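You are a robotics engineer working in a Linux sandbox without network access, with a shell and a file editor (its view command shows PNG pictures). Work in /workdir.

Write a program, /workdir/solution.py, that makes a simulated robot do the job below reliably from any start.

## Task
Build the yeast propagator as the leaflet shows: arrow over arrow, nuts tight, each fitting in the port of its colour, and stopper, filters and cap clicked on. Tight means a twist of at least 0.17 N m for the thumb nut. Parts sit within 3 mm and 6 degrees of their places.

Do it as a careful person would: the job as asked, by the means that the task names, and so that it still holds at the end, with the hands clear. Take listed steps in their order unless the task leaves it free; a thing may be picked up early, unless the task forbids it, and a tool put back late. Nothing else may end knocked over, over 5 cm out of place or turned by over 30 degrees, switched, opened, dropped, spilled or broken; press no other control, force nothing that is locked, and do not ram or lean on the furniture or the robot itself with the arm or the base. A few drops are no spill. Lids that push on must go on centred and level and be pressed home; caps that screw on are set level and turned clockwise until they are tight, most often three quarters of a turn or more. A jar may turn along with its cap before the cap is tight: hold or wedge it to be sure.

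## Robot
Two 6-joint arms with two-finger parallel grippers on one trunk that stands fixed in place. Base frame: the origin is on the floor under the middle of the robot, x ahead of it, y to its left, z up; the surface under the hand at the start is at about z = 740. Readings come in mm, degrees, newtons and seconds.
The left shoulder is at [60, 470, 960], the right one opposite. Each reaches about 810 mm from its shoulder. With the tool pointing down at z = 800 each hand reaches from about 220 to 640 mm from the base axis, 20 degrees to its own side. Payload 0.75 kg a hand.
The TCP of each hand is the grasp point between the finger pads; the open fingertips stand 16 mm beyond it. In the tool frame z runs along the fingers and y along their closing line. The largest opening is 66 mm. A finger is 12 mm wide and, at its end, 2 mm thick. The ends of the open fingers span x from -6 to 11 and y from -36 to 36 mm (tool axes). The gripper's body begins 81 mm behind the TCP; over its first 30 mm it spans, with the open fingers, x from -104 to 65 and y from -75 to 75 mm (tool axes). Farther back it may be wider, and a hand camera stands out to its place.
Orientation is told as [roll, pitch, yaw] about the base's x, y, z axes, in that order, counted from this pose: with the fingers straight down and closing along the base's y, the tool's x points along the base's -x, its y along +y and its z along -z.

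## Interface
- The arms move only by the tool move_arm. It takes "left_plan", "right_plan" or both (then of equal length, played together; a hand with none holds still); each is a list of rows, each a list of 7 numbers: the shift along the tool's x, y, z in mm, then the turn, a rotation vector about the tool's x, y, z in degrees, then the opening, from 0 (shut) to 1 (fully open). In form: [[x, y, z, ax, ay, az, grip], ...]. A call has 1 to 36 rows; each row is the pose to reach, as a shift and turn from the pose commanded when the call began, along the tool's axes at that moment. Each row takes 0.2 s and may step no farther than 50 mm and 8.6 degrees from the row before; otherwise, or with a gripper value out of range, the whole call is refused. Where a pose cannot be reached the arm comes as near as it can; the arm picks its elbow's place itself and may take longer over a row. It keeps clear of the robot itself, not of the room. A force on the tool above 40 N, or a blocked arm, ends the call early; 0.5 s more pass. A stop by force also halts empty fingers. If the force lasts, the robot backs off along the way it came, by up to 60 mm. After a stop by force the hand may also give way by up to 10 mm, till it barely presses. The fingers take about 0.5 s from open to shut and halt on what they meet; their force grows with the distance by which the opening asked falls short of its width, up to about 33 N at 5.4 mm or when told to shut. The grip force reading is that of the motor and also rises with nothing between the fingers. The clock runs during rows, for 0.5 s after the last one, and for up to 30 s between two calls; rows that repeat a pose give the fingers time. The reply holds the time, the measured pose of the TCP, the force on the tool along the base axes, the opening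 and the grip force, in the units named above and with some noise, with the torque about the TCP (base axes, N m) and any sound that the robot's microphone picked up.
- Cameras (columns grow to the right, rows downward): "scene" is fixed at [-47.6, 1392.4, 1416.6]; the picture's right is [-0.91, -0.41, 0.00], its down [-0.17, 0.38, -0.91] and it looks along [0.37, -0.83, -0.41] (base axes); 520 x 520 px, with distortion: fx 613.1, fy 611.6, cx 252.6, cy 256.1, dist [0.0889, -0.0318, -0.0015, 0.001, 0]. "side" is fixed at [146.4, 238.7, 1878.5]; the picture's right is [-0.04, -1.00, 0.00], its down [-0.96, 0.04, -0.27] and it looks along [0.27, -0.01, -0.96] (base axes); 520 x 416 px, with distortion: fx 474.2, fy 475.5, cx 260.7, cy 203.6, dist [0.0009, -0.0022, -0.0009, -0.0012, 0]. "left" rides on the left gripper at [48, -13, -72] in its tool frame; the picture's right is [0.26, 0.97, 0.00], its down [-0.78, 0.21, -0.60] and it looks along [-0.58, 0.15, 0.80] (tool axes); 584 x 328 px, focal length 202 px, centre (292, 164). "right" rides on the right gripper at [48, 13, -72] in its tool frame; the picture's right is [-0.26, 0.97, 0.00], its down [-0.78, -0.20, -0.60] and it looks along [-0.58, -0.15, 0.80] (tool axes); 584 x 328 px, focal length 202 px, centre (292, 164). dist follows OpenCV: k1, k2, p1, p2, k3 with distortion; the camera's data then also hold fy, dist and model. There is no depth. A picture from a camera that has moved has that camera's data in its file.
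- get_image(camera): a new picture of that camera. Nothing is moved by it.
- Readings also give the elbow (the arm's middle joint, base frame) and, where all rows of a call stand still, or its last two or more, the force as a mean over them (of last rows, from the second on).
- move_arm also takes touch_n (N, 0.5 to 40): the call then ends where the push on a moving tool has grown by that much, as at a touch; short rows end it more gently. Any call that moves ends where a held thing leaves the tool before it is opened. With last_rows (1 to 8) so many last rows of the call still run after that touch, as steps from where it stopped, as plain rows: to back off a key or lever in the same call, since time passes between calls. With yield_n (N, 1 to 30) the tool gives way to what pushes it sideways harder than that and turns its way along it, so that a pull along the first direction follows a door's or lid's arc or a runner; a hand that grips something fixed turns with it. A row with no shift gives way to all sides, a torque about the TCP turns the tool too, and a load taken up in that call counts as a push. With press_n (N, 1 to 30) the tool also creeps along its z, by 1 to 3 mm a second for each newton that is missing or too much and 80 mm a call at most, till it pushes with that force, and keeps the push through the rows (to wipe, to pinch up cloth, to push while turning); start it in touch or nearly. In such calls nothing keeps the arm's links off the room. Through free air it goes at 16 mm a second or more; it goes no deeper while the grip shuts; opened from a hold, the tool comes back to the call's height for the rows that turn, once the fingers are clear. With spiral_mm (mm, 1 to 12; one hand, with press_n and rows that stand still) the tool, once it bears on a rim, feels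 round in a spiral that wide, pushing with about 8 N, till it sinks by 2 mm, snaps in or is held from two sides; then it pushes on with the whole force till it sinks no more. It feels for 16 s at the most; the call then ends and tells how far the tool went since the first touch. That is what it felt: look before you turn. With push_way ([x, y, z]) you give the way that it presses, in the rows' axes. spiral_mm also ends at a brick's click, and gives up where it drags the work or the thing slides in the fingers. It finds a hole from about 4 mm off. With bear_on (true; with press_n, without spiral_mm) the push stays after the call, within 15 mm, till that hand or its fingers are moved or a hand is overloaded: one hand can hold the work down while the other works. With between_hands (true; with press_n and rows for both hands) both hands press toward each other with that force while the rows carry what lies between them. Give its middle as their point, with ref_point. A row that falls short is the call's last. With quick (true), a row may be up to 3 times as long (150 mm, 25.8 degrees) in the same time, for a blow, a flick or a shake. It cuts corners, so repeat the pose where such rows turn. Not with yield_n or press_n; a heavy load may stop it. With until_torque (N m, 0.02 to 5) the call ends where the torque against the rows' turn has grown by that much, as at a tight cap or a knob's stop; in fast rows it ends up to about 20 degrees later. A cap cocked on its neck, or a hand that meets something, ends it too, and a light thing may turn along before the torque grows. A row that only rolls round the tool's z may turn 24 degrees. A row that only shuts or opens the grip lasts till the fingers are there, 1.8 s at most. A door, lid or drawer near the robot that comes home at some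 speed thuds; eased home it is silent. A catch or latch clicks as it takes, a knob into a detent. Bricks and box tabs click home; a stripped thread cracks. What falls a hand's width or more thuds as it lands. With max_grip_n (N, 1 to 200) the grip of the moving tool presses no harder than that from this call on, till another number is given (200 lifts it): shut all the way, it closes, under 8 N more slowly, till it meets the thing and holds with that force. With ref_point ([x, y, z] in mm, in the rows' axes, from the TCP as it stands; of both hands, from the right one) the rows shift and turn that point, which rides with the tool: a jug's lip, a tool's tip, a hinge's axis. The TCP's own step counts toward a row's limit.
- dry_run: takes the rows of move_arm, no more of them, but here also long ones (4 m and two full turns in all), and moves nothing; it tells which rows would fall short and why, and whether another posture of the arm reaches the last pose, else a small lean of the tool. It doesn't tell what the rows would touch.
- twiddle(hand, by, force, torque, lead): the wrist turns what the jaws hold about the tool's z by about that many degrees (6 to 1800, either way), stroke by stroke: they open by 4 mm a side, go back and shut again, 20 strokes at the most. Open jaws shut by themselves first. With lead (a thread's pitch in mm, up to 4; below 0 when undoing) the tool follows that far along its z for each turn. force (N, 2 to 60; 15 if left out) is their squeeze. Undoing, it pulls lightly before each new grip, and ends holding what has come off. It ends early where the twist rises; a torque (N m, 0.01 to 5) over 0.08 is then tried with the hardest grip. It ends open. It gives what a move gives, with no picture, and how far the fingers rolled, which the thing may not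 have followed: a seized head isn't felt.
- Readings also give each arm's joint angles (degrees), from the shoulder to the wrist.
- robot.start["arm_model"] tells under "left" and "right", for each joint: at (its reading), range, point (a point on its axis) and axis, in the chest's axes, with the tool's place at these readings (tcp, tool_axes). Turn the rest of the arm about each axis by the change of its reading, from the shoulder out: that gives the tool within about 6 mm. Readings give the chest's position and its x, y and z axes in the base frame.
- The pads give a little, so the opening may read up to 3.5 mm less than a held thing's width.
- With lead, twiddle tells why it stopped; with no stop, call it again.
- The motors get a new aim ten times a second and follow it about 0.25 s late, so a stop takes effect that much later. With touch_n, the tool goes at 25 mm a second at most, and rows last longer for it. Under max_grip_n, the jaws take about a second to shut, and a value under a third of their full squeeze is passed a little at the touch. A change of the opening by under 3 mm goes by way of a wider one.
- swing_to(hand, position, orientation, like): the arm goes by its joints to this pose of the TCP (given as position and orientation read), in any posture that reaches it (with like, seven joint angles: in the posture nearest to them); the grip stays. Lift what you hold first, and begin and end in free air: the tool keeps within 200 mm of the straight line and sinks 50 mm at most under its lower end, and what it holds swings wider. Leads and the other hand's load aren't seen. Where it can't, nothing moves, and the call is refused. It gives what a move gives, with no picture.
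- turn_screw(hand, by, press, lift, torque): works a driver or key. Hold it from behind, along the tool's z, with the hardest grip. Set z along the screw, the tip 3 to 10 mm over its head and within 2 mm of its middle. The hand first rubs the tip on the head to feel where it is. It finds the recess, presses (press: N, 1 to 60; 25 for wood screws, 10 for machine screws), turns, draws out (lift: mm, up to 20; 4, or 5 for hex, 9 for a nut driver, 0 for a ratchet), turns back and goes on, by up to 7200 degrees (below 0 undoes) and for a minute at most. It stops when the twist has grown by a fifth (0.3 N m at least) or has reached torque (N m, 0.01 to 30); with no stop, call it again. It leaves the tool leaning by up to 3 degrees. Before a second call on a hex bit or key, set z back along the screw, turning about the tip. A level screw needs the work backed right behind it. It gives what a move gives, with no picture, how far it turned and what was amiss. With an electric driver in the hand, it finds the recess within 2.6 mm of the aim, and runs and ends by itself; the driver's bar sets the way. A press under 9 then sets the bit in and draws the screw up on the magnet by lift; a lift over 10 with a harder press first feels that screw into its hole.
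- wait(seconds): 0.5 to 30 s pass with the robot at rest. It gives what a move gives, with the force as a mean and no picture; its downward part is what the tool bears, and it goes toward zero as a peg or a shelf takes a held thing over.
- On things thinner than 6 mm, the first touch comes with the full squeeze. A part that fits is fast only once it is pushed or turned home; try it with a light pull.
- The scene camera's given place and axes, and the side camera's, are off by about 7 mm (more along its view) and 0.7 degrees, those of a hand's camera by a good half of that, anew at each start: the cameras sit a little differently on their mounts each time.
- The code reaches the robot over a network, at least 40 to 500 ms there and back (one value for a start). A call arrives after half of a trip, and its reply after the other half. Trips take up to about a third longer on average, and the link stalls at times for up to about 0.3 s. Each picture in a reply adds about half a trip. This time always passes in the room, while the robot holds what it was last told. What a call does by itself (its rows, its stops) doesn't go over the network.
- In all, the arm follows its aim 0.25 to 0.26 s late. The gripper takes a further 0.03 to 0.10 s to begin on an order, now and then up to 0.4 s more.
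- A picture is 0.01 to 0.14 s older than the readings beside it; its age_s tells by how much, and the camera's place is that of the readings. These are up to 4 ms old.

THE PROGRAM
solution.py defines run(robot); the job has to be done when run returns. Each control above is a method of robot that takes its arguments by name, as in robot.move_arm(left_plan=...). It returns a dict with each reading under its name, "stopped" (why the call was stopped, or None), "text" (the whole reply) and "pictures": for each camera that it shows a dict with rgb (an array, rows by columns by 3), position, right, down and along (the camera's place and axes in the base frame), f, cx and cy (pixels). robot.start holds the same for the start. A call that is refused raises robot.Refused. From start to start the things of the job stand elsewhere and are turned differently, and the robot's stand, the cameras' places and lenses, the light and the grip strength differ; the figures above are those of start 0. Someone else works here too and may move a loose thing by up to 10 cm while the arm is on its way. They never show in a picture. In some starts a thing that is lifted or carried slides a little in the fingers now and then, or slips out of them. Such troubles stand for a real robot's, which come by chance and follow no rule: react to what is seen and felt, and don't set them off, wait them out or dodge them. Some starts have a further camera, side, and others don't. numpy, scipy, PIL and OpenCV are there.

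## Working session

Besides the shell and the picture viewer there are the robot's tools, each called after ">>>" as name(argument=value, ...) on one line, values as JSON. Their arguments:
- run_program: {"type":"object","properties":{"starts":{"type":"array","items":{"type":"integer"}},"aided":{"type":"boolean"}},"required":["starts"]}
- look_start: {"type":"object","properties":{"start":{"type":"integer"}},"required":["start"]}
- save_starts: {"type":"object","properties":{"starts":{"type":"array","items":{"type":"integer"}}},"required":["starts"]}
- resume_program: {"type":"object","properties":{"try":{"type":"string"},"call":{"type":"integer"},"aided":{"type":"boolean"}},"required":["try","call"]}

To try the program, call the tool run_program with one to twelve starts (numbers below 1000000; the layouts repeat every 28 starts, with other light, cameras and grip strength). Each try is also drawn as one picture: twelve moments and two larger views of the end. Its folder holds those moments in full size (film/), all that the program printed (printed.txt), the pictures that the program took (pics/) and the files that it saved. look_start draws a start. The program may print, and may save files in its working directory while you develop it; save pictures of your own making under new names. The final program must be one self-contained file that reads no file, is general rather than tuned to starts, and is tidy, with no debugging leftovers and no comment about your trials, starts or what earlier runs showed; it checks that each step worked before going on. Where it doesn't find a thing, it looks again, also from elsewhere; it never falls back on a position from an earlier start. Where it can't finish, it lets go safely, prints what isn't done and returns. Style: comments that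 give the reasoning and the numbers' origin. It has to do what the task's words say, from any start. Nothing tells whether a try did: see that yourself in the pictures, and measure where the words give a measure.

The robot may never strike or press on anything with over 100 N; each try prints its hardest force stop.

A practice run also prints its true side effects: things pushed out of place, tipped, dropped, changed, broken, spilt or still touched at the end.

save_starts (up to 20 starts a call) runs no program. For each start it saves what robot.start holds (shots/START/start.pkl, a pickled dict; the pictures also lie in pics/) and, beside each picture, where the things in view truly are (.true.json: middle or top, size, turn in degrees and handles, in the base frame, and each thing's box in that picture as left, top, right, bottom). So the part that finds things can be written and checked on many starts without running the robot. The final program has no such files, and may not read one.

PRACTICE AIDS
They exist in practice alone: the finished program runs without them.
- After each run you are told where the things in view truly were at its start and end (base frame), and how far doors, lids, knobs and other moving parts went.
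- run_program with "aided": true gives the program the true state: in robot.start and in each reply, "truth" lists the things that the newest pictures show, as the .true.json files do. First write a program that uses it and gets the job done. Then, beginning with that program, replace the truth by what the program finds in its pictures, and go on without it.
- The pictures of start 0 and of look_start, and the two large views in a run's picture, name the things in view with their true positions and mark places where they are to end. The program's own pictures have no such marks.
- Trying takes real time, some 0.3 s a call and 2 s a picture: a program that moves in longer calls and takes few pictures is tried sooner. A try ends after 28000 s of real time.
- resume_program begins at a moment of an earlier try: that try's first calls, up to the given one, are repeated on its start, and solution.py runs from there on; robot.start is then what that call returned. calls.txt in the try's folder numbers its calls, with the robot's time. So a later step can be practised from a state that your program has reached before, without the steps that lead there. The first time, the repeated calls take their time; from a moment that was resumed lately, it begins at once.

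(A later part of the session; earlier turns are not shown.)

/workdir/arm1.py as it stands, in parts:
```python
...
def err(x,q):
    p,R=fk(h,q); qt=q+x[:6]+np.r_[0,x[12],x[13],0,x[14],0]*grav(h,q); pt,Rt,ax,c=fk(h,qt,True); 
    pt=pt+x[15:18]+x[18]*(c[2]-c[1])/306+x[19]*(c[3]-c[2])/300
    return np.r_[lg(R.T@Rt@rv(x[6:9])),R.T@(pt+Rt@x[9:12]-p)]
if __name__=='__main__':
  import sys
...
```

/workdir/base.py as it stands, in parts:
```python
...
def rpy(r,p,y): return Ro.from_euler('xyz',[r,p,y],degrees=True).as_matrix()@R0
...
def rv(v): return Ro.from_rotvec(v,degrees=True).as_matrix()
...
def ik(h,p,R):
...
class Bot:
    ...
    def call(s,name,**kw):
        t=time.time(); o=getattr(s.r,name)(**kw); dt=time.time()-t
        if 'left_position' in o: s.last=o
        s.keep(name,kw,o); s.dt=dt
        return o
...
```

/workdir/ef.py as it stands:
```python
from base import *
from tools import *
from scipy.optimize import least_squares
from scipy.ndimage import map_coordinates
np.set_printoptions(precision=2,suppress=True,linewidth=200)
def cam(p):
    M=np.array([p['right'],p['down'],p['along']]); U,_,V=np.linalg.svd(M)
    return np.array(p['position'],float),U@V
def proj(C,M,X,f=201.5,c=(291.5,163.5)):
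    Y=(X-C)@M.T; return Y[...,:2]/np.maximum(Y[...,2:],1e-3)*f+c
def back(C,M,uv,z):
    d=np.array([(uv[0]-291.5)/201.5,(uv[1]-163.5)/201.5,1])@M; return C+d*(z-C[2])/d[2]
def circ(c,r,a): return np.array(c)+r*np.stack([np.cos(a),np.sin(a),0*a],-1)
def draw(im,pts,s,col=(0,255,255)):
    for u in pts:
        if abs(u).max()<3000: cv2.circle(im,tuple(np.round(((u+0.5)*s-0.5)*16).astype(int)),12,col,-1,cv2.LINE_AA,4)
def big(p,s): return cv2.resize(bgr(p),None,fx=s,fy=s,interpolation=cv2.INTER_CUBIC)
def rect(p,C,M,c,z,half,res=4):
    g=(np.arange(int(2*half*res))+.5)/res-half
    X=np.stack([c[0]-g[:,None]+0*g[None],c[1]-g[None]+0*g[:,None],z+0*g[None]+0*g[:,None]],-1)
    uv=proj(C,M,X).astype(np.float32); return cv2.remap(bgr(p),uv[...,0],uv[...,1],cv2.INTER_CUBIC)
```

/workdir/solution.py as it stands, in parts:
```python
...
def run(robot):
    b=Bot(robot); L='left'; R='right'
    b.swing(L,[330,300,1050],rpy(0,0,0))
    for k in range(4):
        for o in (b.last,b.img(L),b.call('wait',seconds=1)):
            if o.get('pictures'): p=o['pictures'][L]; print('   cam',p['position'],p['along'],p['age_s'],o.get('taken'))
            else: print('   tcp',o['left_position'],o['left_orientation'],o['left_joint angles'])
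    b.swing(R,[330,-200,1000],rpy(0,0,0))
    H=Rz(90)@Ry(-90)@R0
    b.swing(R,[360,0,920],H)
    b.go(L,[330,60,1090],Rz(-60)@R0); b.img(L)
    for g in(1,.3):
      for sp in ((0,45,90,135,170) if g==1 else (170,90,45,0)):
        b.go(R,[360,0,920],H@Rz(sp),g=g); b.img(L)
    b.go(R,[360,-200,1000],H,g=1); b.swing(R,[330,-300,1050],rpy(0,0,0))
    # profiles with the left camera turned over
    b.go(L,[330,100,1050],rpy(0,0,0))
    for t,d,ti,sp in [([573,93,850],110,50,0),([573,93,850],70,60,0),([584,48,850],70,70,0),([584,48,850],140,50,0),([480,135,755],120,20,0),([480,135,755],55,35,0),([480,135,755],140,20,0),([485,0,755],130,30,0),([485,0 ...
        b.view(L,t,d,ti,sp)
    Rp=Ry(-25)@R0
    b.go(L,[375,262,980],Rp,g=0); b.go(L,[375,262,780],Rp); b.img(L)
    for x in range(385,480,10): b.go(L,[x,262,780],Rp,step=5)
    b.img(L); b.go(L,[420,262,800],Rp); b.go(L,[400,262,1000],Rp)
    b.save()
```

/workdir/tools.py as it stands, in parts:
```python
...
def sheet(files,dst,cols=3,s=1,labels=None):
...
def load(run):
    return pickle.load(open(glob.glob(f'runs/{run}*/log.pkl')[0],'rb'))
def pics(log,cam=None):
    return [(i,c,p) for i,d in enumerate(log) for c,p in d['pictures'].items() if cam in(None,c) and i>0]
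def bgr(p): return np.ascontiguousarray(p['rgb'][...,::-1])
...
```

View /workdir/v/a.png

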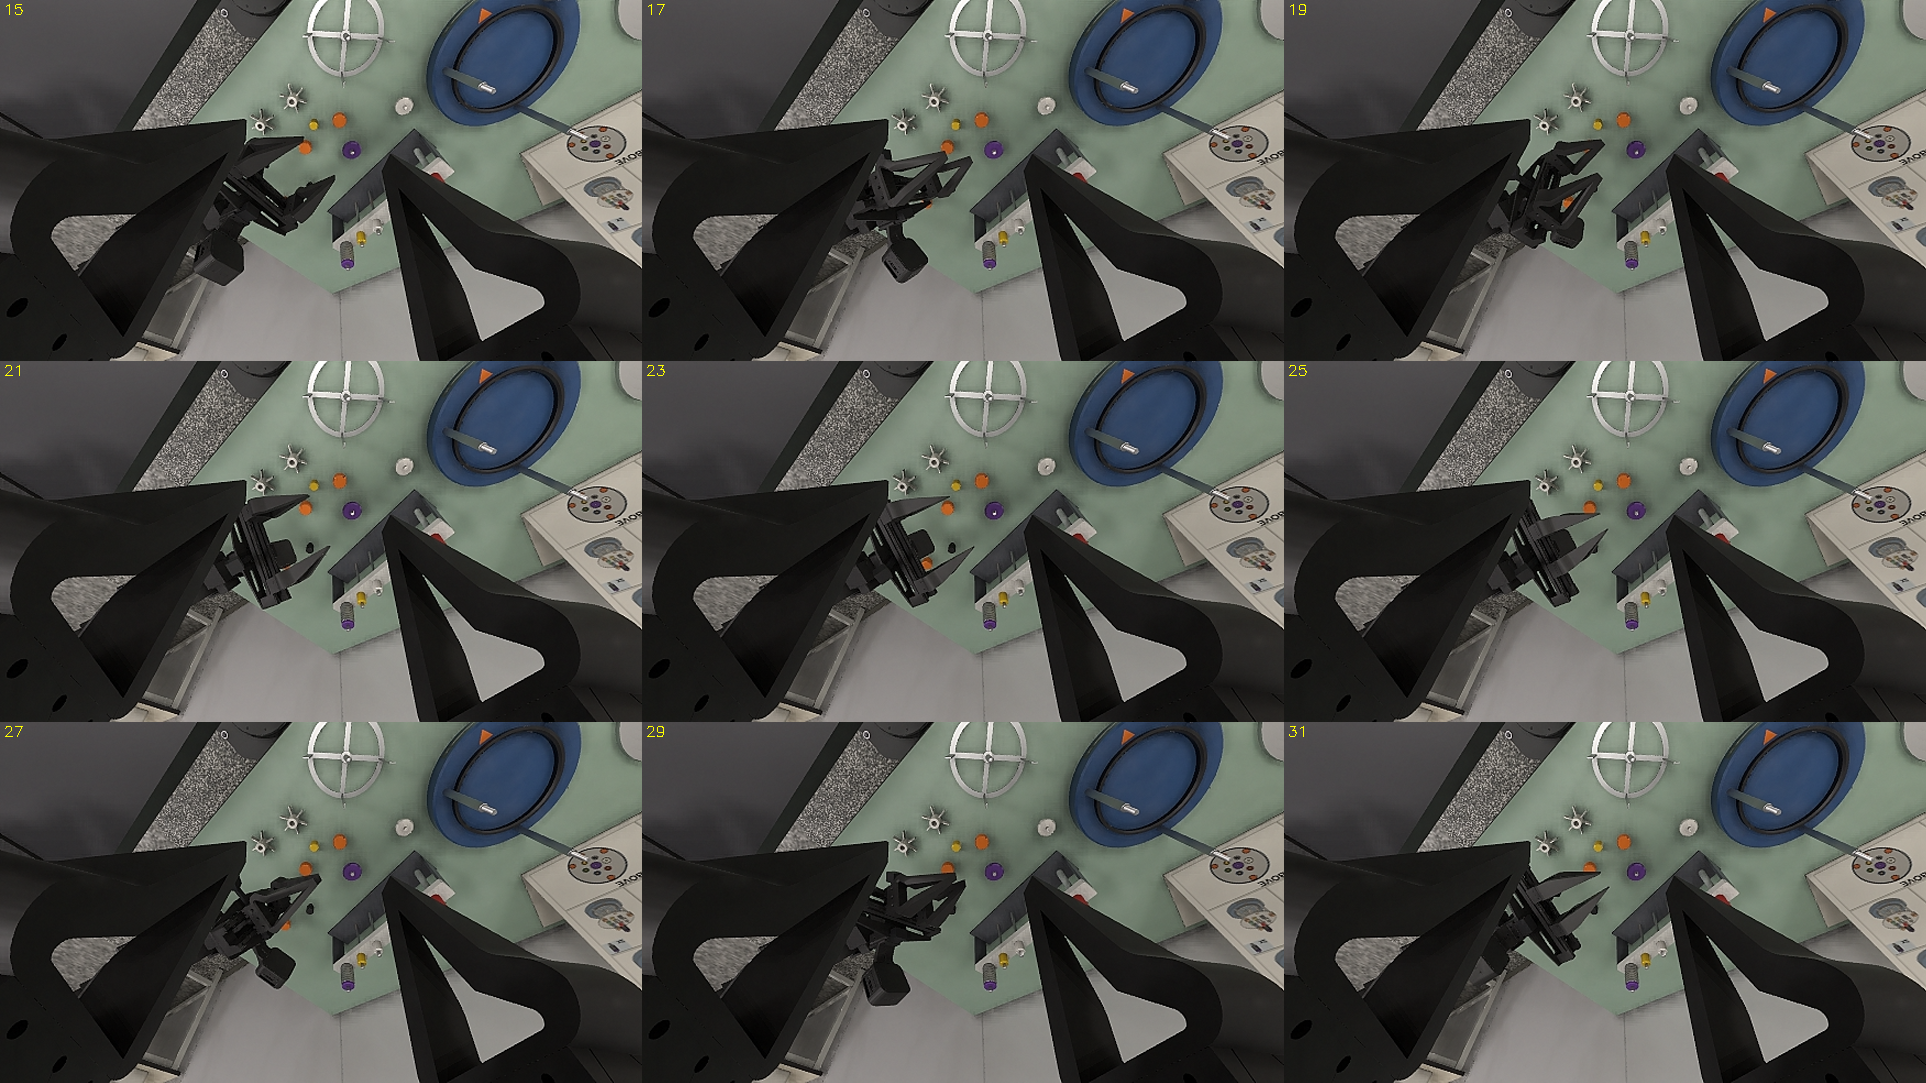

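View /workdir/v/b.png

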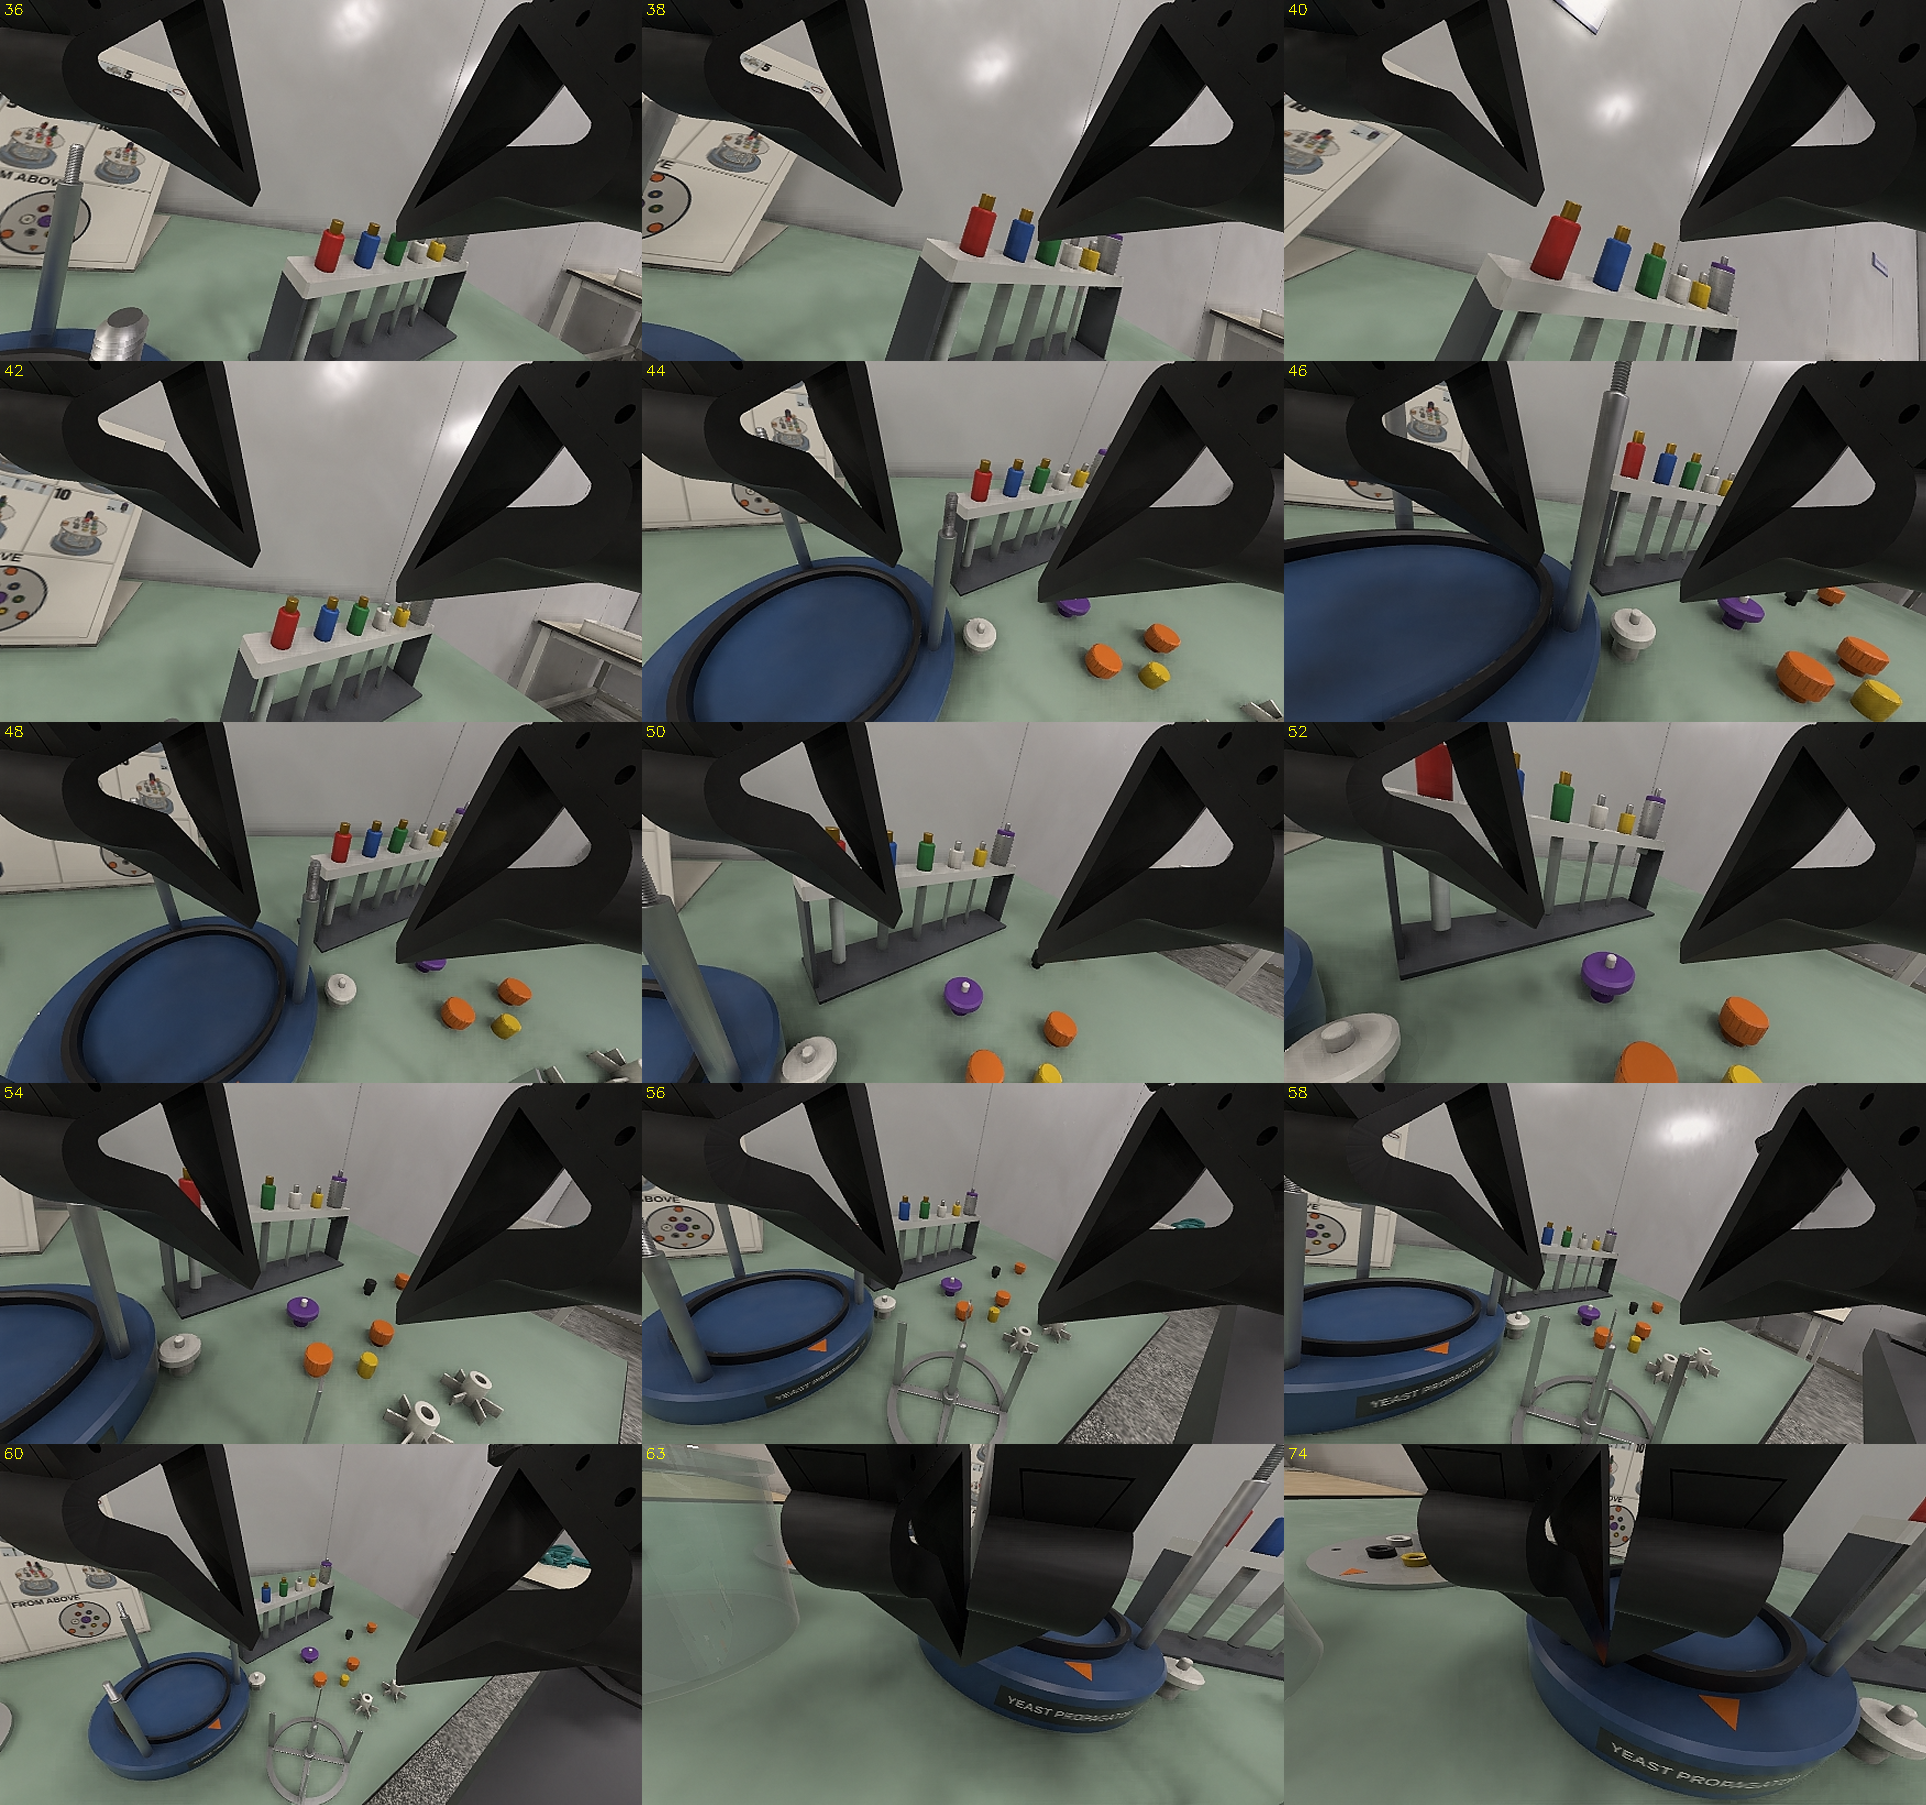

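```bash
cd /workdir; cat > prof.py <<'E'
from tube import *
import arm1
X=np.array([0.56,0.16,-0.62,-1.96,-0.54,-4.2,0.02,0.45,-0.03,2.22,1.18,-2.25,0,0,0,-6.32,1.44,-0.39,0,0])
def tc(L,i):
    p=L[i]['pictures']['left']; C,M=cam(p); o=L[i]['last']; T=np.array(o['left_position']); R=rpy(*o['left_orientation'])
    e=arm1.err(X,ik('left',T,R)); D=R@rv(e[:3])@R.T
    return p,T+D@(C-T)+R@e[3:6],M@D.T
def side(L,i,c,z0,z1,half,res=8):
    p,C,M=tc(L,i); d=np.array([c[0]-C[0],c[1]-C[1],0]); d/=np.linalg.norm(d); u=np.array([d[1],-d[0],0])
    g=(np.arange(int(2*half*res))+.5)/res-half; z=z1-(np.arange(int((z1-z0)*res))+.5)/res
    P=np.array([c[0],c[1],0])+g[None,:,None]*u+z[:,None,None]*np.array([0,0,1.])
    uv=proj(C,M,P).astype(np.float32); im=cv2.remap(bgr(p),uv[...,0],uv[...,1],cv2.INTER_CUBIC)
    im=np.clip(im*1.3,0,255).astype(np.uint8)
    for zz in range(int(z0)//5*5+5,int(z1),5):
        y=int((z1-zz)*res); cv2.line(im,(0,y),(12 if zz%10 else 22,y),(0,255,255)); 
        if zz%10==0: cv2.putText(im,str(zz),(24,y+4),0,.4,(0,255,255))
    for r in range(-int(half)//5*5+5,int(half),5): x=int((r+half)*res); cv2.line(im,(x,im.shape[0]-(8 if r%10 else 16 if r else 26)),(x,im.shape[0]),(0,255,255))
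    el=np.degrees(np.arctan2(C[2]-(z0+z1)/2,np.hypot(C[0]-c[0],C[1]-c[1]))); cv2.putText(im,f'el {el:.0f}',(im.shape[1]-60,14),0,.5,(0,255,255))
    return im
def tri(L,obs):
    A=0;b=0
    for i,u in obs:
        p,C,M=tc(L,i); d=np.array([(u[0]-291.5)/201.5,(u[1]-163.5)/201.5,1])@M; d/=np.linalg.norm(d); Q=np.eye(3)-np.outer(d,d); A=A+Q; b=b+Q@C
    return np.linalg.solve(A,b)
if __name__=='__main__':
    L=load('007'); L5=load('005')
    for LL in(L5,L):
      A=[];b=[]
      for i,c,p in pics(LL,'left'):
        d=LL[i]['last']; C,M=cam(p); R=rpy(*d['left_orientation']); A.append(np.c_[R,np.eye(3)]); b.append(C-d['left_position'])
      A=np.vstack(A);b=np.concatenate(b); x=np.linalg.lstsq(A,b,rcond=None)[0]; print(x,(A@x-b).std())
    f=lambda x,y,c,r:(583-(x-642*c)/1.1,327-(y-361*r)/1.1)
    pf=tri(L,[(50,f(965,986,1,2)),(52,f(1611,958,2,2)),(54,f(304,1301,0,3)),(56,f(951,1281,1,3))]); print('purple',pf)
    wf=tri(L,[(44,f(981,622,1,1)),(46,f(1636,613,2,1)),(48,f(342,981,0,2)),(54,f(179,1338,0,3))]); print('white',wf)
    st=tri(L,[(54,f(370,1282,0,3)),(56,f(996,1269,1,3)),(60,f(349,1632,0,4)),(15+0,(583-(583-(952-642)/1.1),(548-361)/1.1)) if 0 else (23,((952-642)/1.1,(548-361)/1.1))]); print('stopper',st)
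    yc=tri(L,[(54,f(368,1359,0,3)),(44,f(1155,671,1,1)),(48,f(508,1021,0,2)),(23,((955-642)/1.1,(486-361)/1.1))]); print('cap',yc)
    ims=[side(L,52,pf,732,782,24),side(L,58,pf,732,782,24),side(L,46,wf,732,782,24),side(L,58,wf,732,782,24),side(L,52,(422,-76),732,782,24),side(L,58,(422,12),732,782,24),side(L,54,yc,732,782,24),side(L,58,yc,732,782,24),side(L,54,(338,-29),732,782,24),side(L,58,(338,-29),732,782,24)]
    sheet(ims,'v/a.png',5,1,['']*10)
    ims=[side(L,40,(573,93),825,915,20,7),side(L,40,(584,48),825,915,20,7),side(L,52,(594,3),825,915,20,7),side(L,52,(604,-42),825,915,20,7),side(L,52,(615,-87),825,915,20,7),side(L,52,(625,-131),825,915,20,7),side(L,50,(625,-131),825,915,20,7),
      side(L,52,(573,93),745,835,20,7),side(L,50,(584,48),745,835,20,7),side(L,52,(594,3),745,835,20,7),side(L,52,(604,-42),745,835,20,7),side(L,52,(615,-87),745,835,20,7),side(L,58,(323,101),740,830,20,7),side(L,54,st,730,820,20,7)]
    sheet(ims,'v/b.png',7,1,['']*14)
E
python3 prof.py
```

```text
[ 48.39 -12.84 -72.54   0.94  -0.01  -0.79] 0.18469893038647509
[ 48.19 -12.5  -72.41   0.65  -0.15  -0.77] 0.18469409477408252
purple [490.29 -10.31 764.17]
white [475.44 115.38 769.61]
stopper [ 501.26 -134.95  762.71]
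cap [399.64 -33.4  753.78]
```

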